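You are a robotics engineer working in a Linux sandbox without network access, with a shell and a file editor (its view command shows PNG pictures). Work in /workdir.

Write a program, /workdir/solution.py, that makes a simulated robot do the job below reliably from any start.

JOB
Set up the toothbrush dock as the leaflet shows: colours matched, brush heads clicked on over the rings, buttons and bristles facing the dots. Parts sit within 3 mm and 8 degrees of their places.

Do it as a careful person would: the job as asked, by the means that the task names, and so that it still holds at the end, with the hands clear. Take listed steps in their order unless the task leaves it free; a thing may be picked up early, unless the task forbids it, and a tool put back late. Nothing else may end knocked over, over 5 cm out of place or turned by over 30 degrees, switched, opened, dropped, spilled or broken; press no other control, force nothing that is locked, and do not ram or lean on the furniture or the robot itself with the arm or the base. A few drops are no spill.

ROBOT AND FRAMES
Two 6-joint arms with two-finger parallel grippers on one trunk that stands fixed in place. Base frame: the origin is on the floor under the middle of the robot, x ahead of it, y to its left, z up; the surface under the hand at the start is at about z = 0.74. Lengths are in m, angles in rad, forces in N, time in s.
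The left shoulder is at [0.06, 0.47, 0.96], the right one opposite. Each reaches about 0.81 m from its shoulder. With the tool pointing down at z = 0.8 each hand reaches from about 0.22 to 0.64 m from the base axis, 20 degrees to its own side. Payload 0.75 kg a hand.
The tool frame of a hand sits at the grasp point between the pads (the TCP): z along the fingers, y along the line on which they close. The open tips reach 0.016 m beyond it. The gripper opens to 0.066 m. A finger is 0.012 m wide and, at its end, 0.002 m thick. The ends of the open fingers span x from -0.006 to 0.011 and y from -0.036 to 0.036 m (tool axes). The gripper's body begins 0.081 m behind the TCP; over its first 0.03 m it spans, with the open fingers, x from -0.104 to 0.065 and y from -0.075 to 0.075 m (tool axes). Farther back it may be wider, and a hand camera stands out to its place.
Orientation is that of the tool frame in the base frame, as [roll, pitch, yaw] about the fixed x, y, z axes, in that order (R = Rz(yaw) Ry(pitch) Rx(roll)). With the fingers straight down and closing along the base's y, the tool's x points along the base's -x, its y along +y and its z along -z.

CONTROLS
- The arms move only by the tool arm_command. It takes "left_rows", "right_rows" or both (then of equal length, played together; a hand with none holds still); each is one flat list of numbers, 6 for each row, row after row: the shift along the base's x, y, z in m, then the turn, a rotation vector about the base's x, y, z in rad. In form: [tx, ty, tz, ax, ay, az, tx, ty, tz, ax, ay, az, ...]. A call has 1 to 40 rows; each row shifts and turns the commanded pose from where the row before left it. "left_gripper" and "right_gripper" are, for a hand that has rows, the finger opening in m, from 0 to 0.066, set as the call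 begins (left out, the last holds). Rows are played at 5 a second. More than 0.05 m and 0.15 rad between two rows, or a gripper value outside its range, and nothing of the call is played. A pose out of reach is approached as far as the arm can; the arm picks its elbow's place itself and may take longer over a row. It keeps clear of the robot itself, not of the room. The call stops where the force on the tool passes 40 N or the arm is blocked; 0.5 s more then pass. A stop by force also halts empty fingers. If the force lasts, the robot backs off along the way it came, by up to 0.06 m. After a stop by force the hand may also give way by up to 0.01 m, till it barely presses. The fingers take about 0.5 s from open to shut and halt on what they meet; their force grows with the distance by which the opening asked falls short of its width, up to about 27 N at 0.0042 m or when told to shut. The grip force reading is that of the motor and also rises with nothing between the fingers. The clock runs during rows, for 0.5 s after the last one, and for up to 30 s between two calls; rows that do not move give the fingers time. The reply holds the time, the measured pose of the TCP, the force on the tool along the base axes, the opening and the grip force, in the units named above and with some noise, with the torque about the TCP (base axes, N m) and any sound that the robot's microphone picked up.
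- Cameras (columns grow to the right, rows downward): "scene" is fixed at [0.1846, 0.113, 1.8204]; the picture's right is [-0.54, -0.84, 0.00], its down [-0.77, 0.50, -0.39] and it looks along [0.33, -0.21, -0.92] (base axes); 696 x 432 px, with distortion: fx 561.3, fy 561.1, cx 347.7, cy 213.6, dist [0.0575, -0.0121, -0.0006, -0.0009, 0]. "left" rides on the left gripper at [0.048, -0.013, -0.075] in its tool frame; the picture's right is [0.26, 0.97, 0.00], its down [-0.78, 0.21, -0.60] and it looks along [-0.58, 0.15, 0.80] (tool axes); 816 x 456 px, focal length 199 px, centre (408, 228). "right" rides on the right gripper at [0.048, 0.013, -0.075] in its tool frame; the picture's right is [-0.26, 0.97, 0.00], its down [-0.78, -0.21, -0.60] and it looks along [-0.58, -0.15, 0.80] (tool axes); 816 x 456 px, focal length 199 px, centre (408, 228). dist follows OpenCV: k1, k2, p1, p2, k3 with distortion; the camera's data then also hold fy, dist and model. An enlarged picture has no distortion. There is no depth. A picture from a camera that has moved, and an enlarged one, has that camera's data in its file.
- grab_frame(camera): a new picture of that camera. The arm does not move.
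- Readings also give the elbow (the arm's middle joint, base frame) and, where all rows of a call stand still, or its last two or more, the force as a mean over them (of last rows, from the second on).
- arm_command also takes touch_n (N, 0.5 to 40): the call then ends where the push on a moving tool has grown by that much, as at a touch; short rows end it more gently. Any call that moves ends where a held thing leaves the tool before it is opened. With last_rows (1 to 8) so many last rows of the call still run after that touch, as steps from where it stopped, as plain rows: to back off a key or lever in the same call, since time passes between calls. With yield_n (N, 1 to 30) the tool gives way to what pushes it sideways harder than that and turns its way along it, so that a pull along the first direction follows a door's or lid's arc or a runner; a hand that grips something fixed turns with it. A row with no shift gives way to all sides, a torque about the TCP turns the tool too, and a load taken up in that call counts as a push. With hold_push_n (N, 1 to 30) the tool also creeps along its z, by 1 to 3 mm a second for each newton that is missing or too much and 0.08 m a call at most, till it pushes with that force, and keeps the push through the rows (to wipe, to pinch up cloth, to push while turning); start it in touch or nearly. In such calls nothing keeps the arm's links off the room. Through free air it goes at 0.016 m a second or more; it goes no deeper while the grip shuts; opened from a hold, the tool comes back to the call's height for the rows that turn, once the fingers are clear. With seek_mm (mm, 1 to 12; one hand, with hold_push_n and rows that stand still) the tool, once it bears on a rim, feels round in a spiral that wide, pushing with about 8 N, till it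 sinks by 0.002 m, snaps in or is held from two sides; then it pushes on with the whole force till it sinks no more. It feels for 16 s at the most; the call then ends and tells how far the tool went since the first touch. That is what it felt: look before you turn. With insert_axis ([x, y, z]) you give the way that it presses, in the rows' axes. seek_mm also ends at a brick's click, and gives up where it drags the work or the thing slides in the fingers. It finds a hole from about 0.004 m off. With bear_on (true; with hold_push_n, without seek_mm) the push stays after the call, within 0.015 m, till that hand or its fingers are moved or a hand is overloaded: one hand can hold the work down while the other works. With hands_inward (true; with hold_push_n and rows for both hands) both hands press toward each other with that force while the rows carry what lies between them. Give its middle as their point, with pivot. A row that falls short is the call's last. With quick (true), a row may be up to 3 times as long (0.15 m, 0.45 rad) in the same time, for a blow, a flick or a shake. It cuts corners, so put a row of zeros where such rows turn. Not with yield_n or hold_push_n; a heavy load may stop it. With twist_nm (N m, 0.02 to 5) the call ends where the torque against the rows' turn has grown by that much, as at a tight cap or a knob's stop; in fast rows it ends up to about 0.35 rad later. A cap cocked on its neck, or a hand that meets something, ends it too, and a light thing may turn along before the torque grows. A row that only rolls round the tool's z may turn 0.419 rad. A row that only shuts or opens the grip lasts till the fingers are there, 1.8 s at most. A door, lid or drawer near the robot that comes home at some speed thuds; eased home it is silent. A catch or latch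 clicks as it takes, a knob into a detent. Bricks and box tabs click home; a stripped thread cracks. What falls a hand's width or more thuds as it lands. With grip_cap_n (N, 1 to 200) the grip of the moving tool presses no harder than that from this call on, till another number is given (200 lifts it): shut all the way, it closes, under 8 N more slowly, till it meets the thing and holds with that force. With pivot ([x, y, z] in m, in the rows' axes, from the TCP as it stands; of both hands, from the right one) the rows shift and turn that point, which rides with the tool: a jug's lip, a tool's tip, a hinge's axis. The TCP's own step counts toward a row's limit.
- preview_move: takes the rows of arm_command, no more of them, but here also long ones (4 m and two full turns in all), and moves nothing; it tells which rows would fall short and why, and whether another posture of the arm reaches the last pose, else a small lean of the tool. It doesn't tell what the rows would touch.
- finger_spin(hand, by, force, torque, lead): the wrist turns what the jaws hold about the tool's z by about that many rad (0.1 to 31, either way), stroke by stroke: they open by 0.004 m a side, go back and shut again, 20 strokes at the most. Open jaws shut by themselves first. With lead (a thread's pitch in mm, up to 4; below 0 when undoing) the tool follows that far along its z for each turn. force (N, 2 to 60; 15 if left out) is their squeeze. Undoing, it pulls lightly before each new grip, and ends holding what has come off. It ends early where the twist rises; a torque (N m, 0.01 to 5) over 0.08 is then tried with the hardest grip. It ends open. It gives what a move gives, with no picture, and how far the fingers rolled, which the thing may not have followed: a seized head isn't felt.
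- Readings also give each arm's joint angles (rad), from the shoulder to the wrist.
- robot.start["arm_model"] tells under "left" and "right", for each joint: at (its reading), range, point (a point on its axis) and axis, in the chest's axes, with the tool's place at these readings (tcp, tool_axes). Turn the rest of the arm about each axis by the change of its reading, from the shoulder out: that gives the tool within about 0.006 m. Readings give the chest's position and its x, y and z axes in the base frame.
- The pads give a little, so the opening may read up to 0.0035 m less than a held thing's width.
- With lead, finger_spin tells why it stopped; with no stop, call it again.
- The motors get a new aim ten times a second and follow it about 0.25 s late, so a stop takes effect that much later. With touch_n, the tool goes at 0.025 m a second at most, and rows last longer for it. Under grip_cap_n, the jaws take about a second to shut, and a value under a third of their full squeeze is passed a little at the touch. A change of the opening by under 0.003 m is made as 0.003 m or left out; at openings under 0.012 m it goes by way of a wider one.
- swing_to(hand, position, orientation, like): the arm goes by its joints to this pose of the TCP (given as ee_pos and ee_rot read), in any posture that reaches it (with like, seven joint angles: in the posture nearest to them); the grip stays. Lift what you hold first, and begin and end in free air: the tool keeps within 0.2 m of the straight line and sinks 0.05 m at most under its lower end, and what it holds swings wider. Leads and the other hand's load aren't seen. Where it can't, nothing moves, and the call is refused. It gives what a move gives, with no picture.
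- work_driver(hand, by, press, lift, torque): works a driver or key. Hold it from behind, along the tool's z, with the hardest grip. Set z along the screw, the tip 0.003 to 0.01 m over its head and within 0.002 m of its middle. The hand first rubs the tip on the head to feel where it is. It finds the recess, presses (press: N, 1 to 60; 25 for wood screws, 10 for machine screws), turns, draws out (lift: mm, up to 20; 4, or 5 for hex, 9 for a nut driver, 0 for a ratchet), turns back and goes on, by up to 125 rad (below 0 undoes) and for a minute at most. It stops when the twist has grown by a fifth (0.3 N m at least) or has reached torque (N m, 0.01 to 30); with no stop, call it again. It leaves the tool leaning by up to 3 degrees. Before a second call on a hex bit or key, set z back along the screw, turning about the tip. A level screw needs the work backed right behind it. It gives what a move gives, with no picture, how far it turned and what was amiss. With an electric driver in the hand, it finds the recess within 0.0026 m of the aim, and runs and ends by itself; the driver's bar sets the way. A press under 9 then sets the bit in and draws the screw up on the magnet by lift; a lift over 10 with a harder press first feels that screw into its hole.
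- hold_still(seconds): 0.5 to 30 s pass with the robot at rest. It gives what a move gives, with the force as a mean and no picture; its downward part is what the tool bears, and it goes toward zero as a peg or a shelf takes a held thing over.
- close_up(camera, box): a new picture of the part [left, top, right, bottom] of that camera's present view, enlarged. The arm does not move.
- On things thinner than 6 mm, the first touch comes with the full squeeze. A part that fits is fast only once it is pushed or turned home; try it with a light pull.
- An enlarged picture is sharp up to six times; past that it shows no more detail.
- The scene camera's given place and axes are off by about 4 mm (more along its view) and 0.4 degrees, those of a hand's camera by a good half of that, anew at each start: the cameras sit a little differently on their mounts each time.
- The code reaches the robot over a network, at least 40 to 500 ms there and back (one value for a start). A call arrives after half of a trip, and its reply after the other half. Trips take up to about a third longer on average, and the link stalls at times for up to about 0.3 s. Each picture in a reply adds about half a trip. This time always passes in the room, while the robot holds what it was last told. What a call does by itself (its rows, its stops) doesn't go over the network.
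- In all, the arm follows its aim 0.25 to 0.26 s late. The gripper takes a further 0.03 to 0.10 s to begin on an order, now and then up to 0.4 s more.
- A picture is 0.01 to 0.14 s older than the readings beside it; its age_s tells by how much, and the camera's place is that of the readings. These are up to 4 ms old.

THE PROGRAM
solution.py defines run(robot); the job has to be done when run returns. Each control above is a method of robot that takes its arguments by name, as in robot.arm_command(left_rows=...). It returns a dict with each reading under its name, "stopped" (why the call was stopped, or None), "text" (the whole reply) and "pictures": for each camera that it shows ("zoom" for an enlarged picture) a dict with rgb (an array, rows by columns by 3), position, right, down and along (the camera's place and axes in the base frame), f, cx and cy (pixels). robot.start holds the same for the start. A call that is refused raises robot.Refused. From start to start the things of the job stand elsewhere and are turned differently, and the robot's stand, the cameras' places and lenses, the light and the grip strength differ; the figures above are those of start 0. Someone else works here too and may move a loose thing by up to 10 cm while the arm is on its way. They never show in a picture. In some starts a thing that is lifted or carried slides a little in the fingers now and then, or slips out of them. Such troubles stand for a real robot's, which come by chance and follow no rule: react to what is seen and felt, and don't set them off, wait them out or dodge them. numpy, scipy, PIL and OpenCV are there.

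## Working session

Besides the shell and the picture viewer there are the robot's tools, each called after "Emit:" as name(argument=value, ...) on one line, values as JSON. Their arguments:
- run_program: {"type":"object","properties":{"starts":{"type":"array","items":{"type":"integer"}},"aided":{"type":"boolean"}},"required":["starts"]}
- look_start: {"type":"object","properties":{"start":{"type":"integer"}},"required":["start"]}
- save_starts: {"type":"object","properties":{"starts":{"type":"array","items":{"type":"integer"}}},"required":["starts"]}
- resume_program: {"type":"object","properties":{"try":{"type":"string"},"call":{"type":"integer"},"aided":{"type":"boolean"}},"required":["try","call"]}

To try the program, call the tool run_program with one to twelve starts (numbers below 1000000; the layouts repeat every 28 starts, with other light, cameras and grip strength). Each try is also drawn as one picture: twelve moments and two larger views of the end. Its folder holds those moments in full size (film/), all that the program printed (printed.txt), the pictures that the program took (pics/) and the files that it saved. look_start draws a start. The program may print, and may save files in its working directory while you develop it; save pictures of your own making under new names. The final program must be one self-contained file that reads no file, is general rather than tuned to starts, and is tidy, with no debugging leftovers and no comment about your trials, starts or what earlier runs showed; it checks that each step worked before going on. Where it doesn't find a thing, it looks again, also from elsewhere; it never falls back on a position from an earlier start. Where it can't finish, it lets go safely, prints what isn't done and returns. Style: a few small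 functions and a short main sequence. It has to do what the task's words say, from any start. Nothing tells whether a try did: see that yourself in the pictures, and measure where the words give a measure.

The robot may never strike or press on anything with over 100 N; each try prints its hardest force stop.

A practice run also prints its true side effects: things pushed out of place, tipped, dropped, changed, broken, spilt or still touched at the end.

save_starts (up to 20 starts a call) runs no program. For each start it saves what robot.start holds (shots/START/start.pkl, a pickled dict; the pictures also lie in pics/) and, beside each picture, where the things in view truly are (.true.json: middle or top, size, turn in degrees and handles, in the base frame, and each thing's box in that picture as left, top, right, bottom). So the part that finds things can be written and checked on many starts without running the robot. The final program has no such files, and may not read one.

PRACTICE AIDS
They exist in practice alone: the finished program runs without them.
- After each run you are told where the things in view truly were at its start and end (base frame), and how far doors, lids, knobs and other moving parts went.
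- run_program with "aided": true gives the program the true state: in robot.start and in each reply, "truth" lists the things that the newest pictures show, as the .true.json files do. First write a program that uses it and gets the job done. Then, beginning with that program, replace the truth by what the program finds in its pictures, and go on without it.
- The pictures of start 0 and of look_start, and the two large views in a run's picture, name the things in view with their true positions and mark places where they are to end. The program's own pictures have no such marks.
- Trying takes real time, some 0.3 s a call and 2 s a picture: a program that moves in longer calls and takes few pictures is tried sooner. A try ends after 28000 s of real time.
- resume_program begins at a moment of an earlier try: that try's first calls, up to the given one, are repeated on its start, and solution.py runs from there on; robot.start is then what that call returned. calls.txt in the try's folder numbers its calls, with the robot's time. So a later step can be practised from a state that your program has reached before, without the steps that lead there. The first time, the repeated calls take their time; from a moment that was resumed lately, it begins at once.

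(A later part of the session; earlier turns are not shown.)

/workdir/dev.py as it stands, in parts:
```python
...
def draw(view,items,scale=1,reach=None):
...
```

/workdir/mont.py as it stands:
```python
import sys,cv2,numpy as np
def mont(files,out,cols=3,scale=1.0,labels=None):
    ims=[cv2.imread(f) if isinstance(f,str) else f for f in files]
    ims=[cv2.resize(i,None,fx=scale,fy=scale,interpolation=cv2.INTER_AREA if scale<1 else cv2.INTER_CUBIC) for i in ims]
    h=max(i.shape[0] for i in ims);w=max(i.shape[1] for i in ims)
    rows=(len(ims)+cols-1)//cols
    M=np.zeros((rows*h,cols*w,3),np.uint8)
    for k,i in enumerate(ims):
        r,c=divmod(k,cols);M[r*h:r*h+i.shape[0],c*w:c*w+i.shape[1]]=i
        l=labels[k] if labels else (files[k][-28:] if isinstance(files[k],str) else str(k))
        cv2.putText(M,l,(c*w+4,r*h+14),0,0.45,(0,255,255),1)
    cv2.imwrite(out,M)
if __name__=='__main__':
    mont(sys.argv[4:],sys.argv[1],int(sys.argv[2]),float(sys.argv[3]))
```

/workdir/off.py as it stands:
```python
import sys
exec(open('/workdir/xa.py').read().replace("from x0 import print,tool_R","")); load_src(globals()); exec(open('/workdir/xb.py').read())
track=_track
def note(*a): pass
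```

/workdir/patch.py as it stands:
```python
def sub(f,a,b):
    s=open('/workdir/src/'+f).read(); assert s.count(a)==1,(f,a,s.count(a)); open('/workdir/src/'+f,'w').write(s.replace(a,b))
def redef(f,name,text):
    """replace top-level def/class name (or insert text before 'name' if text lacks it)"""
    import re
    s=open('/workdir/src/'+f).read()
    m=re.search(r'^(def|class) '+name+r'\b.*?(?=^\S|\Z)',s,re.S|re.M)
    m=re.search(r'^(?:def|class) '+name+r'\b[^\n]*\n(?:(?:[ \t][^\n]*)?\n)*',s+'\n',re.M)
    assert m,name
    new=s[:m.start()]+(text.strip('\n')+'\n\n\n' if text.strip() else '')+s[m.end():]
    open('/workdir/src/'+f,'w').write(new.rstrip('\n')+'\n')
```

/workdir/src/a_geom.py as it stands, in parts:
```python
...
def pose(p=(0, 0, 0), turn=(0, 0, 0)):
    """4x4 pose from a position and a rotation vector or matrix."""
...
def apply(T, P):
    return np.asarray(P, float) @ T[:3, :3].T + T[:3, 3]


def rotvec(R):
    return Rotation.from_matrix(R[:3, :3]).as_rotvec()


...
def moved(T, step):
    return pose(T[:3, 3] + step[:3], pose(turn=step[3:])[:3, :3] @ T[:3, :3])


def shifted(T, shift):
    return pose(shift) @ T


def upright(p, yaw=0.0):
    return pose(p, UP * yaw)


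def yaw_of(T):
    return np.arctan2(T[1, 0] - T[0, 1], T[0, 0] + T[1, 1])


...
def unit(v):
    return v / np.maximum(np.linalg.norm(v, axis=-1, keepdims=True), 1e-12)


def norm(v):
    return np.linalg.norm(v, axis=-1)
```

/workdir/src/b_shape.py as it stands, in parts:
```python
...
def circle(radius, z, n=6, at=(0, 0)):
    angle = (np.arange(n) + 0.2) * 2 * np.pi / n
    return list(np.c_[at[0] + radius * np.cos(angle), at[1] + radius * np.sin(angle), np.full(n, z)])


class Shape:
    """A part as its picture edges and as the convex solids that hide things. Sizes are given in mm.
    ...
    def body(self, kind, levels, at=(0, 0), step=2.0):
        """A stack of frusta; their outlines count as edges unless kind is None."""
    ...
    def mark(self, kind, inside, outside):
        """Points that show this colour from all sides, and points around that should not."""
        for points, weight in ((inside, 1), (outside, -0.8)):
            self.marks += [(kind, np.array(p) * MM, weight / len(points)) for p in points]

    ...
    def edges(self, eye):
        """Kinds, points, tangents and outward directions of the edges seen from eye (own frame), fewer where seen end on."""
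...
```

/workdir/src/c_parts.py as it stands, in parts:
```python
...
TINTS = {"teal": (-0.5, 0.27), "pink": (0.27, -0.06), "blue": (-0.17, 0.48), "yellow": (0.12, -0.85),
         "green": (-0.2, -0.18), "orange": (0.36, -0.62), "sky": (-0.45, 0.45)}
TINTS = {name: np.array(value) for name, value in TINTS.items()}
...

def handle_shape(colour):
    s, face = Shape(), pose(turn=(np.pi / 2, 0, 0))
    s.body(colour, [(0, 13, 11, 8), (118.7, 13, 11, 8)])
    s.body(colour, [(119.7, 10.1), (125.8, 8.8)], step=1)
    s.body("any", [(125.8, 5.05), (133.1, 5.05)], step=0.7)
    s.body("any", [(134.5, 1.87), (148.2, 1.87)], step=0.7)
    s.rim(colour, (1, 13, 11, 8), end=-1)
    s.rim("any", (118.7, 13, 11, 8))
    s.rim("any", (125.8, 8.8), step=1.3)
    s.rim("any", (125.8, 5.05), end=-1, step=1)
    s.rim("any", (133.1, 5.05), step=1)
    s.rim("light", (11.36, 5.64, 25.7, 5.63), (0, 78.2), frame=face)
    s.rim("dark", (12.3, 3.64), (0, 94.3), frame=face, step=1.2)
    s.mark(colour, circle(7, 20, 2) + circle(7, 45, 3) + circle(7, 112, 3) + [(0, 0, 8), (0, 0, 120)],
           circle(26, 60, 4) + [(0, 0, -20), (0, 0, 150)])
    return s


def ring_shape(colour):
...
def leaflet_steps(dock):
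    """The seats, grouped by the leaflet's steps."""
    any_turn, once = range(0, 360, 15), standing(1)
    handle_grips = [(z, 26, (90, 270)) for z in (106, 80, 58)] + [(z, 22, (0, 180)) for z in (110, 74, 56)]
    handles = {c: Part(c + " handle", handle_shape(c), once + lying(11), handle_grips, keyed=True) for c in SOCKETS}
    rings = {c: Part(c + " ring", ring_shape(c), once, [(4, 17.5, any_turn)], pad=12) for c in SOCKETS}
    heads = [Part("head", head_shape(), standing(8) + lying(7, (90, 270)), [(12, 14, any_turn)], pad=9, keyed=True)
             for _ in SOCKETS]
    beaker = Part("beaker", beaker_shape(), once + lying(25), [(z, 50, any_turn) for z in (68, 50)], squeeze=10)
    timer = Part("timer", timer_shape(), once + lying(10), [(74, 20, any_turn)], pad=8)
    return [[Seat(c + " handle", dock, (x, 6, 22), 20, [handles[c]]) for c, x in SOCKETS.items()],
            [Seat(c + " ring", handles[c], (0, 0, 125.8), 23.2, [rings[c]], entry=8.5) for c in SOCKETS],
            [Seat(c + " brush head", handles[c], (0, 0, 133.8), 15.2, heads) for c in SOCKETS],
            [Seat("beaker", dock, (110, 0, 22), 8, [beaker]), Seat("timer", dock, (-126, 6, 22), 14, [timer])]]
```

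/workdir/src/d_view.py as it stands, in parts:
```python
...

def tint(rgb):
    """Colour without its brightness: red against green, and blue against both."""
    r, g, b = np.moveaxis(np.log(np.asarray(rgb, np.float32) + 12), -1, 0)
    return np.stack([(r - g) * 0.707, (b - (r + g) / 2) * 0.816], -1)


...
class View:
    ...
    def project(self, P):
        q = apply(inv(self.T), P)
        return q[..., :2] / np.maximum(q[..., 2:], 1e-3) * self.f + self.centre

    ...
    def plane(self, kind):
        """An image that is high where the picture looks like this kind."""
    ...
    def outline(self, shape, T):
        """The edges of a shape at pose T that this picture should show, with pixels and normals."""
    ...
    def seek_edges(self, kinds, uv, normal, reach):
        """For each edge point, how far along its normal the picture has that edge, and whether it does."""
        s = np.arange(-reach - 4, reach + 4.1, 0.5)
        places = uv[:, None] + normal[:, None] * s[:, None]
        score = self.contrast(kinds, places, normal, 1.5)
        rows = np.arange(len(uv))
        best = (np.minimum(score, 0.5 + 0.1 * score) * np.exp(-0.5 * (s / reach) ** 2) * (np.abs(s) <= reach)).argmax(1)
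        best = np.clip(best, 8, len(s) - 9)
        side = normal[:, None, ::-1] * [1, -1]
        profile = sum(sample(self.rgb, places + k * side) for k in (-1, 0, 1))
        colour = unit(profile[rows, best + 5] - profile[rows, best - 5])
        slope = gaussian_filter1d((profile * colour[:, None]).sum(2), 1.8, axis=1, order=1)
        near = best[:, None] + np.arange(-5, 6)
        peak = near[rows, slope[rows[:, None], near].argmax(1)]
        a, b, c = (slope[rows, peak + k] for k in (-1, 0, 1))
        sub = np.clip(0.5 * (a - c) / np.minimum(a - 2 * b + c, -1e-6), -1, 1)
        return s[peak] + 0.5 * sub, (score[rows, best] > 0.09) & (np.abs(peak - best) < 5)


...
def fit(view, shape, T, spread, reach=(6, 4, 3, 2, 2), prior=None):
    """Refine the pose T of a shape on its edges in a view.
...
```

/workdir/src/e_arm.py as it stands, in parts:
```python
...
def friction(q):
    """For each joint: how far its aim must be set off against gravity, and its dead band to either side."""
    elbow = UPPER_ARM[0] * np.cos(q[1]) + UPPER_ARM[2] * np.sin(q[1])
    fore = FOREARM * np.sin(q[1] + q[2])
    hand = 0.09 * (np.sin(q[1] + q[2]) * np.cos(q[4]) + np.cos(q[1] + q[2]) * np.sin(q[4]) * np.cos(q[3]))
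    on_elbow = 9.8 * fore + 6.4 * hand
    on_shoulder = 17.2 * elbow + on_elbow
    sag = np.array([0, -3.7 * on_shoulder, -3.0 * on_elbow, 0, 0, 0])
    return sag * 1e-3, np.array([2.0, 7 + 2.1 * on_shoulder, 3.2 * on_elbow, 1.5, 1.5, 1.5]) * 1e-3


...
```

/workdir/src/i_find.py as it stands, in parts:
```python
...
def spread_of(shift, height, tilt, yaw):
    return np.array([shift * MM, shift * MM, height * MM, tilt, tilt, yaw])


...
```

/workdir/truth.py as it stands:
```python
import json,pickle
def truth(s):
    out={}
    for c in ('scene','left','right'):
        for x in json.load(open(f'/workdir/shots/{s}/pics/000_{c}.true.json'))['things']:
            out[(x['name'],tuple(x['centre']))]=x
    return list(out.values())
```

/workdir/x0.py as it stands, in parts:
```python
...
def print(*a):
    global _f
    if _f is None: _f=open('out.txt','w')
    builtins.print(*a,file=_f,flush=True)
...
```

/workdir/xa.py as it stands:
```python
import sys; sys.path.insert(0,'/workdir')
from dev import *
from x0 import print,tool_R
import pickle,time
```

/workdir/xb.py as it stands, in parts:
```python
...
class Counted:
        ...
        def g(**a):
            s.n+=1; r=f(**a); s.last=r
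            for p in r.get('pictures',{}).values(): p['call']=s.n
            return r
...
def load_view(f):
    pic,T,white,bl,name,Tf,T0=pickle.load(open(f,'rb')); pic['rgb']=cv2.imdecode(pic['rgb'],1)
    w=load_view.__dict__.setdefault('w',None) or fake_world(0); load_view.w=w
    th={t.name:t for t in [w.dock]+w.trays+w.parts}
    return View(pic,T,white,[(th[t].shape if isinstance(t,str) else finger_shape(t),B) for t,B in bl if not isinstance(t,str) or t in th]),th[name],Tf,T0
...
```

```bash
cd /workdir && cat > t_f.py <<'EOF'
exec(open('/workdir/off.py').read())
for run in sys.argv[1:]:
  L=pickle.load(open(f'runs/{run}/fl.pkl','rb'))
  for side in ('left','right'):
    print(run,side)
    for j in range(6):
        rev,same=[],[]
        for s,b,path,s0,r,s1,touch in L:
            if s!=side or touch or len(path)>4: continue
            d=path[-1][j]-b[j]; band=friction(b)[1][j]
            if abs(d)<1.5e-3: continue
            e=(r[j]-path[-1][j])*np.sign(d)*1e3
            if s0[j]*np.sign(d)<-0.7*band: rev.append((e,band*1e3,abs(d)*1e3))
            elif s0[j]*np.sign(d)>0.7*band: same.append((e,band*1e3,abs(d)*1e3))
        f=lambda x:'n%3d err %5.1f sd %4.1f band %4.1f step %4.1f'%(len(x),np.median(np.array(x)[:,0]),np.array(x)[:,0].std(),*np.median(x,0)[1:]) if len(x)>2 else ' '*42
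        print('  J%d rev'%(j+1),f(rev),'| same',f(same))
EOF
python3 t_f.py 024_start27 024_start1 024_start3
```

```text
024_start27 left
  J1 rev                                            | same n 11 err  -0.7 sd  1.5 band  2.0 step 22.4
  J2 rev                                            | same n 19 err   0.9 sd  3.0 band 22.0 step 11.8
  J3 rev n 22 err   5.3 sd  4.0 band 10.0 step  8.5 | same n  4 err   0.1 sd  2.2 band  8.3 step  7.6
  J4 rev n  3 err   0.3 sd  2.3 band  1.5 step  5.2 | same n 11 err   0.1 sd  3.5 band  1.5 step 20.1
  J5 rev n  6 err   0.4 sd  6.0 band  1.5 step 24.1 | same n 17 err   1.2 sd  4.0 band  1.5 step 14.0
  J6 rev n  6 err   1.9 sd  5.5 band  1.5 step  6.1 | same n 11 err   0.0 sd  4.1 band  1.5 step  6.7
024_start27 right
  J1 rev n  3 err   0.6 sd  4.6 band  2.0 step  3.6 | same n 15 err  -0.6 sd  1.6 band  2.0 step  2.8
  J2 rev n  6 err  -2.3 sd  2.2 band 22.5 step  4.1 | same n 36 err   0.1 sd  2.6 band 19.8 step  4.4
  J3 rev n 22 err   2.7 sd  6.9 band  9.9 step 13.0 | same n 24 err   0.8 sd  4.2 band  9.6 step  5.5
  J4 rev n  9 err  -1.6 sd  3.8 band  1.5 step  3.0 | same n 16 err  -1.0 sd  5.2 band  1.5 step 11.7
  J5 rev n 10 err  -5.8 sd  4.9 band  1.5 step 16.6 | same n 33 err  -0.3 sd  4.8 band  1.5 step 13.0
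  J6 rev n 12 err  -3.8 sd  5.4 band  1.5 step  3.5 | same n 18 err  -0.5 sd  5.7 band  1.5 step  6.5
024_start1 left
  J1 rev n  5 err  -1.0 sd  2.1 band  2.0 step  3.8 | same n  7 err  -0.1 sd  1.0 band  2.0 step  2.6
  J2 rev n  8 err  -0.1 sd  2.0 band 21.6 step  6.9 | same n 12 err   0.8 sd  5.3 band 21.1 step 23.6
  J3 rev n 13 err   0.1 sd  5.0 band  9.1 step 11.3 | same n  6 err  -0.1 sd  5.8 band  9.4 step  9.1
  J4 rev n  3 err   5.3 sd  3.9 band  1.5 step  7.7 | same n  3 err   1.5 sd  0.6 band  1.5 step  4.5
  J5 rev n  7 err  -3.6 sd  6.2 band  1.5 step  8.2 | same n 14 err  -0.5 sd  8.7 band  1.5 step 24.5
  J6 rev n  7 err  -2.4 sd  5.5 band  1.5 step  5.9 | same n  5 err   0.3 sd  2.0 band  1.5 step  4.0
024_start1 right
  J1 rev n  6 err  -1.7 sd  1.3 band  2.0 step  7.3 | same n 14 err  -0.0 sd  1.8 band  2.0 step 10.6
  J2 rev n 15 err  -1.7 sd  3.5 band 22.0 step  2.9 | same n 16 err  -1.0 sd  3.7 band 21.7 step 27.6
  J3 rev n 23 err   4.3 sd  5.5 band  9.1 step  6.9 | same n 13 err   1.6 sd  7.6 band  9.2 step 23.1
  J4 rev n  7 err  -5.7 sd  7.7 band  1.5 step  5.7 | same n 16 err   2.1 sd  7.7 band  1.5 step  6.3
  J5 rev n 15 err  -4.7 sd  5.1 band  1.5 step  6.3 | same n 17 err   4.1 sd  6.7 band  1.5 step 12.1
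  J6 rev n 17 err  -2.2 sd  8.0 band  1.5 step  3.7 | same n 16 err   1.6 sd  7.5 band  1.5 step  5.6
024_start3 left
  J1 rev n  3 err   2.4 sd  1.5 band  2.0 step  2.3 | same n 10 err   0.2 sd  1.3 band  2.0 step  5.7
  J2 rev n  9 err  -3.9 sd  4.6 band 23.3 step  5.0 | same n 22 err   1.0 sd  6.3 band 21.4 step 14.6
  J3 rev n 22 err   5.1 sd 16.4 band  9.7 step 14.5 | same n 14 err   3.3 sd  7.6 band  8.7 step 17.2
  J4 rev n  9 err  -2.4 sd  4.8 band  1.5 step  7.4 | same n 12 err   0.8 sd  4.2 band  1.5 step  7.5
  J5 rev n 17 err  -4.3 sd  9.0 band  1.5 step 13.8 | same n 15 err   2.3 sd  5.2 band  1.5 step 33.5
  J6 rev n 14 err  -2.7 sd  6.9 band  1.5 step 13.0 | same n 17 err  -1.1 sd  6.0 band  1.5 step  8.1
024_start3 right
  J1 rev n 20 err   0.4 sd  2.7 band  2.0 step  7.1 | same n 21 err   0.6 sd  3.0 band  2.0 step  4.7
  J2 rev n 16 err  -0.3 sd  3.1 band 18.8 step  6.5 | same n 74 err   0.7 sd  3.2 band 20.0 step  6.8
  J3 rev n 54 err   4.9 sd  4.3 band  9.2 step  8.4 | same n 38 err   0.5 sd  5.4 band  9.4 step 10.3
  J4 rev n 18 err   1.0 sd  6.6 band  1.5 step  5.6 | same n 39 err   0.7 sd  6.2 band  1.5 step 18.2
  J5 rev n 26 err  -1.4 sd  4.3 band  1.5 step 10.7 | same n 69 err   0.4 sd  5.2 band  1.5 step 17.9
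  J6 rev n 23 err   0.4 sd  7.1 band  1.5 step  6.2 | same n 50 err  -0.4 sd  6.8 band  1.5 step 11.8
```

```bash
cd /workdir && cat bundle.py | head -60; cat > t_b.py <<'EOF'
exec(open('/workdir/off.py').read())
import re
# residuals by edge group with the handle held at its seat relative to the dock
rows={}
for run in ['023_start1','024_start1','024_start3','024_start27']:
    L=open(f'runs/{run}/out.txt').read().split('\n')
    for i,l in enumerate(L):
        m=re.match(r'placed (\w+) handle \w+ handle',l)
        if not m: continue
        view,dock,D,_=load_view(f'runs/{run}/{L[i-2].split()[0]}.pkl'); view,h,H,_=load_view(f'runs/{run}/{L[i-1].split()[0]}.pkl')
        D,_=fit(view,dock.shape,D,spread_of(10,10,.05,.05),(3,2,2))
        G=D@pose((SOCKETS[m[1]]*MM,6*MM,22*MM))
        F,s1=fit(view,h.shape,H,spread_of(10,10,.1,.1),(3,2,2))
        C,s2=fit(view,h.shape,G@pose(turn=rotvec(inv(G)@F)),spread_of(.02,.005,.1,.1),(6,4,3,2,2))
        los=unit(apply(F,UP*.08)-view.eye); d=gap(G,F)[:3]*1e3
        k,P,uv,n=view.outline(h.shape,C); miss,ok=view.seek_edges(k,uv,n,3); mm=miss*norm(apply(C,P)-view.eye)/view.f[0]*1e3
        z=P[:,2]*1e3; panel=(k=='light'); btn=k=='dark'
        groups={'side lo':(z<60)&(z>2),'side hi':(z>=60)&(z<118.6)&~panel&~btn,'top':abs(z-118.7)<.05,'sh':(z>119)&(z<125.7),'shrim':(abs(z-125.8)<.05),'col':(z>125.9)&(z<133.2),'shaft':z>134,'panel':panel,'btn':btn}
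        print(run,m[1][:4],'free',d,'along %.1f'%(d@los),'across %.1f'%norm(d-los*(d@los)),'%.2f %.2f'%(s1,s2),' '.join('%s %.2f'%(g,np.median(mm[s&ok])) for g,s in groups.items() if (s&ok).sum()>3))
EOF
python3 t_b.py
```

```text
import numpy as np
def bundle(G,make,par,free,obs,iters=6,spread=(.02,)*3+(.2,)*3,verbose=False,wide=10):
    """obs: list of [views,T]"""
    fit,apply,moved=G['fit'],G['apply'],G['moved']
    for it in range(iters):
        sh=make(par); shs=[make({**par,k:par[k]+1e-3}) for k in free]
        H=np.eye(len(free))*1e-1; g=np.zeros(len(free)); res=[]
        r=max(2.5,wide*0.65**it)
        for o in obs:
            o[1],share=fit(o[0],sh,o[1],spread,reach=(r,r*.7)); T=o[1]
            As,Bs,ms,ws=[],[],[],[]
            for v in o[0]:
                k,P,uv,n=v.outline(sh,T)
                if len(P)<5: continue
                m,ok=v.seek_edges(k,uv,n,r)
                A=np.array([((v.project(apply(moved(T,d),P))-uv)*n).sum(1)/1e-5 for d in np.eye(6)*1e-5]).T
                B=[]
                for s2 in shs:
                    k2,P2,uv2,_=v.outline(s2,T)
                    if len(P2)!=len(P):
                        j=np.linalg.norm(P[:,None]-P2[None],axis=2).argmin(1); uv2=uv2[j]
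                    b=((uv2-uv)*n).sum(1)/1e-3; b[np.abs(b)>50]=0; B.append(b)
                As.append(A);Bs.append(np.array(B).T);ms.append(m);ws.append(ok/(1+(m/(r/3.5))**2)**2)
            A,B,m,w=map(np.concatenate,(As,Bs,ms,ws))
            AA=(A.T*w)@A+np.diag(1/np.array(spread)**2); AB=(A.T*w)@B
            H+=(B.T*w)@B-AB.T@np.linalg.solve(AA,AB); g+=(B.T*w)@m-AB.T@np.linalg.solve(AA,(A.T*w)@m)
            res.append(np.median(np.abs(m[w>0])))
        d=np.linalg.solve(H,g)
        for k,x in zip(free,d): par[k]+=x
        if verbose: print(it,len(res),'med res %.3f'%np.mean(res),'step %.3f'%np.abs(d).max())
    sd=np.sqrt(np.diag(np.linalg.inv(H)))*.4
    print('res %.2f'%np.mean(res),' '.join(f'{k}={par[k]:.2f}({s:.2f})' for k,s in zip(free,sd)))
    return par
023_start1 yell free [ 0.2  2.4 -0.7] along 2.2 across 1.3 0.80 0.67 side lo -0.35 side hi -0.53 top -0.05 sh -0.02 shrim -0.02 col 0.04 shaft -0.03 panel -0.05 btn -0.11
023_start1 blue free [ 0.7  0.  -1.2] along 1.4 across 0.2 0.73 0.63 side lo 0.03 side hi -0.25 top -0.16 sh 0.39 shrim -0.02 col -0.00 shaft 0.11 btn -0.35
023_start1 pink free [-1.2  0.4 -0.4] along -0.2 across 1.3 0.67 0.68 side lo 0.22 side hi -0.00 top -0.09 sh 0.46 shrim -0.02 col 0.00 shaft 0.11 panel 0.03 btn -0.09
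024_start1 yell free [ 0.5  2.7 -0.8] along 2.4 across 1.5 0.85 0.67 side lo -0.43 side hi -0.55 top -0.07 sh -0.13 shrim -0.02 col 0.03 shaft -0.06 panel -0.08 btn -0.13
024_start1 blue free [ 0.5  0.1 -1.2] along 1.2 across 0.4 0.82 0.79 side lo -0.28 side hi -0.21 top -0.19 sh 0.35 shrim -0.04 col -0.02 shaft -0.04 btn -0.30
024_start3 yell free [ 0.1  1.6 -1.3] along 2.0 across 0.3 0.78 0.66 side lo -0.41 side hi -0.53 top -0.08 sh -0.08 shrim -0.04 col 0.07 shaft -0.09 panel -0.06 btn -0.14
024_start3 blue free [ 3.2 -0.9 -1.1] along 3.3 across 1.2 0.79 0.58 side lo -0.40 side hi -0.13 top -0.27 sh -0.27 shrim 0.03 col 0.05 shaft 0.02 btn -0.76
024_start3 pink free [ 2.6  0.  -1. ] along 2.8 across 0.2 0.76 0.61 side lo -0.01 side hi -0.08 top -0.04 sh -0.18 shrim 0.21 col -0.15 shaft 0.04 panel 0.18 btn -0.53
024_start3 teal free [ 1.6 -0.4 -1.2] along 2.1 across 0.2 0.70 0.54 side lo -0.27 side hi -0.14 top -0.26 sh -0.12 shrim 0.04 col -0.06 shaft 0.05 panel 0.48 btn -0.67
024_start27 teal free [ 1.6 -0.7 -1.4] along 2.2 across 0.5 0.89 0.72 side lo -0.46 side hi -0.39 top -0.10 sh -0.29 shrim 0.02 col 0.04 shaft -0.05 panel -0.06 btn -0.11
024_start27 pink free [ 1.6 -0.8 -1.2] along 2.1 across 0.6 0.88 0.72 side lo -0.25 side hi -0.32 top -0.12 sh 0.33 shrim -0.02 col -0.01 shaft -0.02 panel -0.07 btn -0.12
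024_start27 blue free [ 1.3 -0.8 -1.3] along 2.0 across 0.3 0.87 0.76 side lo -0.39 side hi -0.29 top -0.11 sh -0.05 shrim -0.01 col 0.04 shaft -0.17 panel -0.06 btn -0.21
024_start27 yell free [ 1.8 -0.7 -1.7] along 2.5 across 0.6 0.90 0.71 side lo -0.53 side hi -0.41 top -0.12 sh -0.07 shrim 0.02 col -0.02 shaft -0.06 panel -0.06 btn -0.09
```

```bash
cd /workdir && cat > bun.py <<'EOF'
exec(open('/workdir/off.py').read())
import re
from scipy.spatial import cKDTree
def bundle(make,par,free,obs,iters=6,wide=6):
    """obs: [view,T,spread,prior]"""
    for it in range(iters):
        sh=make(par); shs=[make({**par,k:par[k]+1e-3}) for k in free]
        H=np.eye(len(free))*3; g=np.zeros(len(free)); res=[]; shares=[]
        r=max(2.5,wide*0.7**it)
        for o in obs:
            v,_,spread,prior=o
            o[1],share=fit(v,sh,o[1],spread,(r,r*.7),prior); T=o[1]; shares.append(share)
            k,P,uv,n=v.outline(sh,T)
            if len(P)<8: continue
            m,ok=v.seek_edges(k,uv,n,r)
            A=np.array([((v.project(apply(moved(T,d),P))-uv)*n).sum(1)/1e-5 for d in np.eye(6)*1e-5]).T
            B=[]
            for s2 in shs:
                P2=s2.edges(apply(inv(T),v.eye))[1]; d,j=cKDTree(P2).query(P)
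                b=((v.project(apply(T,P2[j]))-uv)*n).sum(1)/1e-3; b[d>5e-6]=0; B.append(b)
            B=np.array(B).T; px=v.f[0]/norm(apply(T,P)-v.eye)*MM
            w=ok/(1+(m/(r/3))**2)**2/(1+(px*.08)**2)
            AA=(A.T*w)@A+np.diag(2/np.array(spread)**2); AB=(A.T*w)@B
            H+=(B.T*w)@B-AB.T@np.linalg.solve(AA,AB); g+=(B.T*w)@m-AB.T@np.linalg.solve(AA,(A.T*w)@m+2*gap(T,prior)/np.array(spread)**2)
            res.append(np.median(np.abs(m[ok])))
        d=np.linalg.solve(H,g)
        for k,x in zip(free,d): par[k]+=x
        print(it,len(res),'res %.3f share %.3f step %.2f'%(np.mean(res),np.mean(shares),np.abs(d).max()))
    sd=np.sqrt(np.diag(np.linalg.inv(H)))*.5
    print(' '.join(f'{k}={par[k]:.2f}({s:.2f})' for k,s in zip(free,sd)))
    return par
def lines(run): return open(f'runs/{run}/out.txt').read().split('\n')
def lv(run,l):
    v,th,T,T0=load_view(f'runs/{run}/{l.split()[0]}.pkl'); v.blockers=[b for b in v.blockers if b[0] is not th.shape and not (th.kind=='head' and getattr(b[0],'tag',0)=='head' and norm(b[1][:3,3]-T[:3,3])<.015)]; return v,th,T
EOF
cat > t_b.py <<'EOF'
exec(open('/workdir/bun.py').read())
def make(p,colour='COL'):
    s, face = Shape(), pose(turn=(np.pi / 2, 0, 0)); g=p.get
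    s.body(colour, [(0, g('a0'), g('b0'), g('r0')), (g('zt'), g('a1'), g('b1'), g('r1'))])
    s.body(colour, [(119.7, g('s0')), (g('zs'), g('s1'))], step=1)
    s.body("any", [(g('zs'), g('c')), (g('zc'), g('c'))], step=0.7)
    s.body("any", [(134.5, g('sh')), (148.2, g('sh'))], step=0.7)
    s.rim(colour, (g('zb'), g('a0'), g('b0'), g('r0')), end=-1)
    s.rim("any", (g('zt'), g('a1'), g('b1'), g('r1')))
    s.rim("any", (g('zs'), g('s1')), step=1.3)
    s.rim("any", (g('zs'), g('c')), end=-1, step=1)
    s.rim("any", (g('zc'), g('c')), step=1)
    s.rim("light", (g('py'), g('pw'), g('ph'), g('pw')-.01), (0, g('pz')), frame=face)
    s.rim("dark", (g('by'), g('br')), (0, g('bz')), frame=face, step=1.2)
    return s
par=dict(a0=13,b0=11,r0=8,a1=13,b1=11,r1=8,zt=118.7,s0=10.1,s1=8.8,zs=125.8,c=5.05,zc=133.1,sh=1.87,zb=1,py=11.36,pw=5.64,ph=25.7,pz=78.2,by=12.3,br=3.64,bz=94.3)
obs=[]
for run in ['023_start1','024_start1','024_start3','024_start27']:
    L=lines(run); n=0
    for i,l in enumerate(L):
        m=re.match(r'placed (\w+) handle \w+ handle',l)
        if m:
            view,dock,D=lv(run,L[i-2]); D,_=fit(view,dock.shape,D,spread_of(10,10,.05,.05),(3,2,2))
            view,h,H=lv(run,L[i-1]); G=D@pose((SOCKETS[m[1]]*MM,6*MM,22*MM)); G=G@pose(turn=rotvec(inv(G)@H))
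            view.plane(m[1]); view.planes['COL']=view.planes[m[1]]; obs.append([view,G,spread_of(.1,.005,.1,.1),G])
        m=re.match(r'  t\d+ c\d+ (\w+) handle (0\.[789]\d) ',l)
        if m:
            n+=1
            if n%5==0:
                view,h,H=lv(run,l); view.plane(m[1]); view.planes['COL']=view.planes[m[1]]; obs.append([view,H,spread_of(10,10,.1,.1),H])
TINTS['COL']=0
print(len(obs))
bundle(make,par,list(par),obs,7)
EOF
time python3 t_b.py
```

```text
57
0 57 res 0.392 share 0.767 step 1.05
1 57 res 0.309 share 0.807 step 0.16
2 57 res 0.289 share 0.816 step 0.18
3 57 res 0.276 share 0.818 step 0.26
4 57 res 0.273 share 0.817 step 0.14
5 57 res 0.273 share 0.817 step 0.08
6 57 res 0.272 share 0.817 step 0.03
a0=12.82(0.02) b0=10.85(0.02) r0=7.79(0.06) a1=12.88(0.01) b1=10.94(0.01) r1=8.00(0.03) zt=117.94(0.05) s0=9.85(0.02) s1=8.76(0.01) zs=125.01(0.04) c=5.00(0.01) zc=132.28(0.04) sh=1.85(0.00) zb=1.30(0.11) py=11.31(0.01) pw=5.60(0.01) ph=25.23(0.02) pz=78.17(0.06) by=12.01(0.02) br=3.99(0.01) bz=94.42(0.06)
real	0m22.551s
user	0m21.509s
sys	0m1.066s
```

```bash
cd /workdir && python3 - <<'EOF'
from patch import *
redef('c_parts.py','handle_shape','''
def handle_shape(colour):
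    s, face = Shape(), pose(turn=(np.pi / 2, 0, 0))
    s.body(colour, [(0, 12.83, 10.87, 7.9), (118, 12.88, 10.93, 8)])
    s.body(colour, [(119.5, 9.88), (125, 8.76)], step=1)
    s.body("any", [(125, 5), (132.3, 5)], step=0.7)
    s.body("any", [(134.5, 1.85), (148, 1.85)], step=0.7)
    s.rim(colour, (1.3, 12.83, 10.87, 7.9), end=-1)
    s.rim("any", (118, 12.88, 10.93, 8))
    s.rim("any", (125, 8.76), step=1.3)
    s.rim("any", (125, 5), end=-1, step=1)
    s.rim("any", (132.3, 5), step=1)
    s.rim("light", (11.3, 5.6, 25.25, 5.59), (0, 78.2), frame=face)
    s.rim("dark", (12, 4), (0, 94.4), frame=face, step=1.2)
    s.mark(colour, circle(7, 20, 2) + circle(7, 45, 3) + circle(7, 112, 3) + [(0, 0, 8), (0, 0, 120)],
           circle(26, 60, 4) + [(0, 0, -20), (0, 0, 150)])
    return s
''')
sub('c_parts.py','(0, 0, 125.8), 23.2, [rings[c]], entry=8.5','(0, 0, 125), 24, [rings[c]], entry=8.5')
sub('c_parts.py','(0, 0, 133.8), 15.2','(0, 0, 133), 16')
sub('e_arm.py','3.2 * on_elbow','2.3 * on_elbow')
sub('d_view.py','(score[rows, best] > 0.09)','(score[rows, best] > FAINT)')
sub('d_view.py','''def tint(rgb):''','''FAINT = 0.09


def tint(rgb):''')
EOF
python3 -c "
from truth import truth
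print({t['name']:t['size'] for t in truth(27)})"
cat > t_b.py <<'EOF'
exec(open('/workdir/bun.py').read())
def make(p,colour='COL'):
    s = Shape(); g=p.get
    s.body(colour, [(g('z0'), g('R')), (g('z1'), g('R'))], step=0.8)
    s.rim(colour, (g('z0'), g('R')), end=-1, step=0.8)
    s.rim(colour, (g('z1'), g('R')), end=1, step=0.8)
    s.rim("any", (g('zi'), g('ri')), step=1)
    return s
par=dict(z0=.4,z1=7.5,R=8.75,zi=7.3,ri=5.3)
obs=[]
for run in ['024_start3','024_start27']:
    L=lines(run); n=0
    for i,l in enumerate(L):
        m=re.match(r'placed (\w+) ring \w+ ring',l)
        if m:
            view,h,D=lv(run,L[i-2]); D,sh=fit(view,h.shape,D,spread_of(10,10,.05,.05),(6,3,2,2))
            view,r,H=lv(run,L[i-1]); G=D@pose((0,0,125*MM)); view.blockers=[b for b in view.blockers if b[0] is not h.shape]+[(h.shape,D)]
            F,s2=fit(view,r.shape,G,spread_of(3,3,.01,.01),(4,3,2)); print(m[1],'%.2f %.2f'%(sh,s2),gap(G,F)*1e3,'along %.2f'%(gap(G,F)[:3]@unit(G[:3,3]-view.eye)*1e3))
            cv2.imwrite('v/r%d.png'%len([o for o in obs if o[2][2]<1e-4]),draw(view,[(h.shape,D),(r.shape,F)]))
            view.plane(m[1]); view.planes['COL']=view.planes[m[1]]; obs.append([view,G,spread_of(.1,.005,.002,.1),G])
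        m=re.match(r'  t\d+ c\d+ (\w+) ring (0\.[789]\d) ',l)
        if m:
            n+=1
            if n%2==0:
                view,h,H=lv(run,l); view.plane(m[1]); view.planes['COL']=view.planes[m[1]]; obs.append([view,H,spread_of(10,10,.01,.1),H])
TINTS['COL']=0
print(len(obs))
bundle(make,par,list(par),obs,6)
EOF
time python3 t_b.py; python3 mont.py v/a.png 2 1 v/r0.png v/r1.png v/r3.png v/r5.png
```

```text
{'toothbrush dock': [0.296, 0.088, 0.042], 'teal toothbrush handle': [0.026, 0.022, 0.149], 'teal marker ring': [0.018, 0.017, 0.008], 'pink toothbrush handle': [0.026, 0.022, 0.149], 'pink marker ring': [0.018, 0.017, 0.008], 'blue toothbrush handle': [0.026, 0.022, 0.149], 'blue marker ring': [0.018, 0.017, 0.008], 'yellow toothbrush handle': [0.026, 0.022, 0.149], 'yellow marker ring': [0.018, 0.017, 0.008], 'rinse beaker': [0.05, 0.05, 0.082], 'sand timer': [0.02, 0.02, 0.08], 'brush head': [0.014, 0.018, 0.08], 'brush head tray': [0.21, 0.26, 0.019]}
yellow 0.83 0.96 [ 0.1 -0.1  0.2  0.5 -0.1  0. ] along -0.11
blue 0.65 0.82 [-0.4 -0.4  0.   0.1  0.1 -0. ] along -0.30
pink 0.90 0.98 [-0.3  0.3 -0.1  0.6  0.2  0. ] along 0.04
teal 0.84 0.98 [ 0.3 -0.3 -0.1  0.2 -0.3  0. ] along 0.06
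teal 0.73 1.00 [ 0.  -0.2 -0.2  0.2 -0.4  0. ] along 0.01
pink 0.65 0.95 [-0.2  0.1 -0.3  0.7  0.2  0. ] along 0.16
blue 0.69 0.95 [ 0.5  0.1 -0.7  0.3 -0.3  0. ] along 0.81
38
0 38 res 0.372 share 0.819 step 0.22
1 38 res 0.374 share 0.829 step 0.05
2 38 res 0.422 share 0.795 step 0.06
3 38 res 0.425 share 0.794 step 0.04
4 38 res 0.431 share 0.793 step 0.02
5 38 res 0.428 share 0.793 step 0.02
z0=0.00(0.04) z1=7.22(0.03) R=8.76(0.01) zi=7.00(0.03) ri=5.31(0.01)
real	0m5.956s
user	0m5.321s
sys	0m0.567s
```

View /workdir/v/a.png

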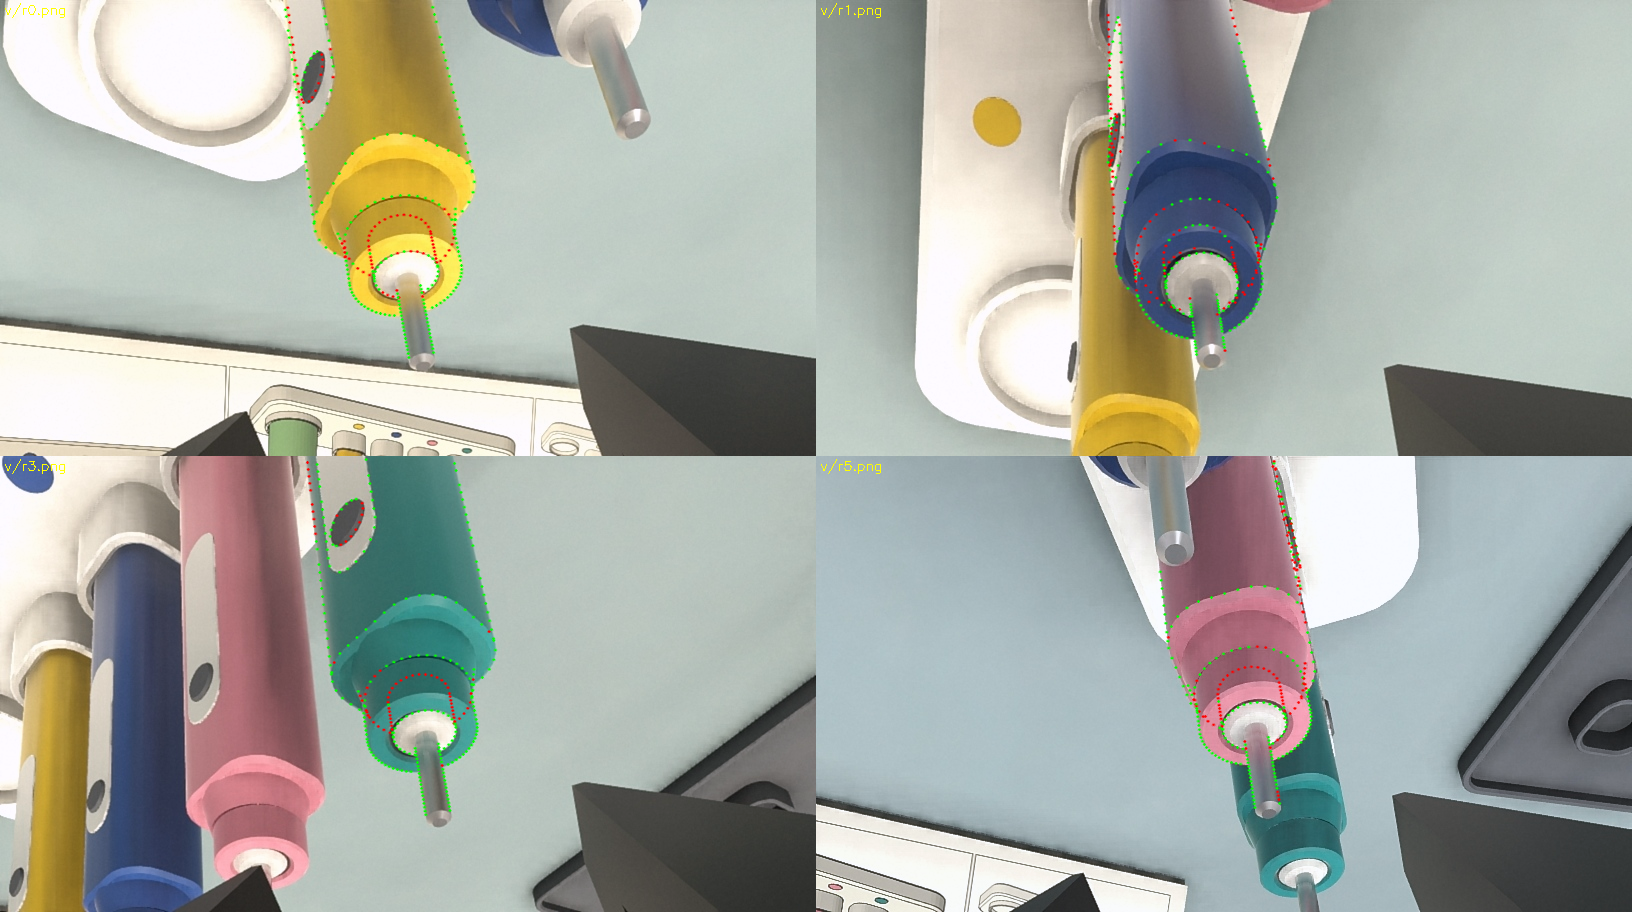

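```bash
cd /workdir && cat > t_b.py <<'EOF'
exec(open('/workdir/bun.py').read())
def make(p):
    s = Shape(); g=p.get
    s.body("any", [(0, g('r0')), (16, g('r1')), (26, g('r2')), (g('z3'), g('r3')), (58, g('r4'))], step=1)
    s.rim("any", (g('zb'), g('r0')), end=-1, step=0.7)
    s.body("any", [(59, g('pa'), g('pb'), g('pr')), (g('pz'), g('pa'), g('pb'), g('pr'))], step=1)
    s.rim("any", (g('pz'), g('pa'), g('pb'), g('pr')), step=0.8,end=1)
    L=lambda z:(z, g('ba'), g('bb'), g('br'))
    s.body("sky", [L(g('b0')), L(g('b1'))], (0, g('by')), step=1)
    s.rim("sky", L(g('b0')), (0, g('by')), end=-1, step=0.7)
    s.rim("sky", L(g('b1')), (0, g('by')), end=1, step=0.7)
    return s
par=dict(r0=6.95,r1=7,r2=6.33,z3=36.2,r3=3.7,r4=3.1,zb=0,pa=5.2,pb=2.4,pr=1.5,pz=79,ba=4.5,bb=4.3,br=1,b0=58.5,b1=77,by=-6.7)
obs=[]
for run in ['024_start3','024_start27','024_start1']:
    L=lines(run); n=0
    for i,l in enumerate(L):
        m=re.match(r'placed head ',l)
        if m:
            view,h,D=lv(run,L[i-2]); D,sh=fit(view,h.shape,D,spread_of(10,10,.05,.05),(6,3,2,2))
            view,r,H=lv(run,L[i-1]); G=D@pose((0,0,133*MM)); view.blockers=[b for b in view.blockers if b[0] is not h.shape]+[(h.shape,D)]
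            F,s2=fit(view,r.shape,G,spread_of(3,3,.01,.05),(4,3,2)); print('%.2f %.2f'%(sh,s2),gap(G,F)*1e3,'along %.2f'%(gap(G,F)[:3]@unit(G[:3,3]-view.eye)*1e3))
            obs.append([view,G,spread_of(.1,.005,.002,.05),G])
        if re.match(r'  t\d+ c\d+ head (0\.[5678]\d|OK) ',l):
            n+=1
            if n%2==0:
                view,h,H=lv(run,l); obs.append([view,H,spread_of(10,10,.01,.1),H if 'OK' not in l else upright(H[:3,3],yaw_of(H))])
print(len(obs))
FAINT=0.05
bundle(make,par,[k for k in par if k not in('br','zb')],obs,7)
sh=make(par)
for FAINT in (0.09,0.05,0.035):
    tot={}; false=[]
    for v,T,_,_ in obs:
        k,P,uv,n=v.outline(sh,T); m,ok=v.seek_edges(k,uv,n,2); hit=ok&(abs(m)<1); P=P*1e3
        G={'foot':P[:,2]<.1,'body':(P[:,2]>.1)&(P[:,2]<36),'neck':(P[:,2]>36)&(P[:,2]<58),'plate':(k=='any')&(P[:,2]>58)&(P[:,2]<par['pz']-.01),'ptop':(k=='any')&(P[:,2]>par['pz']-.01),'blo':(k=='sky')&(P[:,2]<par['b0']+.01),'bhi':(k=='sky')&(P[:,2]>par['b1']-.01),'btip':(k=='sky')&(P[:,2]>par['b0']+.01)&(P[:,2]<par['b1']-.01)&(P[:,1]<-7),'bin':(k=='sky')&(P[:,2]>par['b0']+.01)&(P[:,2]<par['b1']-.01)&(P[:,1]>-7),'all':P[:,2]>-9}
        for g,s in G.items(): tot[g]=tot.get(g,0)+np.array([hit[s].sum(),s.sum()])
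        false.append(fit(v,sh,shifted(T,v.T[:3,0]*.02),spread_of(4,3,.02,.03),COARSE)[1])
    print(FAINT,{g:'%.2f'%(a/b) for g,(a,b) in tot.items()},'false %.2f max %.2f'%(np.mean(false),max(false)))
FAINT=.05
for i,j in enumerate((0,3,8,14,20,len(obs)-2)): cv2.imwrite('v/r%d.png'%i,draw(obs[j][0],[(sh,obs[j][1])]))
EOF
time python3 t_b.py; python3 mont.py v/a.png 2 1 v/r[0-5].png
```

```text
0.70 0.55 [ 0.9  0.4 -0.   6.9  2.5  4. ] along 0.57
0.70 0.58 [ 0.4  0.1 -0.3 -2.6 -3.8 -6.1] along 0.50
40
0 40 res 0.466 share 0.671 step 0.31
1 40 res 0.389 share 0.694 step 0.17
2 40 res 0.366 share 0.698 step 0.10
3 40 res 0.349 share 0.704 step 0.10
4 40 res 0.342 share 0.710 step 0.11
5 40 res 0.343 share 0.712 step 0.11
6 40 res 0.341 share 0.713 step 0.07
r0=6.92(0.01) r1=6.99(0.01) r2=6.31(0.01) z3=35.90(0.06) r3=3.73(0.01) r4=3.04(0.01) pa=5.03(0.03) pb=2.29(0.02) pr=1.05(0.06) pz=79.34(0.04) ba=4.29(0.01) bb=4.41(0.01) b0=59.22(0.03) b1=77.67(0.04) by=-6.66(0.01)
0.09 {'foot': '0.81', 'body': '0.86', 'neck': '0.79', 'plate': '0.81', 'ptop': '0.40', 'blo': '0.38', 'bhi': '0.57', 'btip': '0.49', 'bin': '0.58', 'all': '0.69'} false 0.10 max 0.71
0.05 {'foot': '0.88', 'body': '0.87', 'neck': '0.80', 'plate': '0.84', 'ptop': '0.41', 'blo': '0.38', 'bhi': '0.57', 'btip': '0.49', 'bin': '0.58', 'all': '0.71'} false 0.13 max 0.71
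0.035 {'foot': '0.88', 'body': '0.87', 'neck': '0.81', 'plate': '0.84', 'ptop': '0.42', 'blo': '0.38', 'bhi': '0.57', 'btip': '0.50', 'bin': '0.58', 'all': '0.71'} false 0.15 max 0.71
real	0m15.240s
user	0m14.559s
sys	0m0.572s
```

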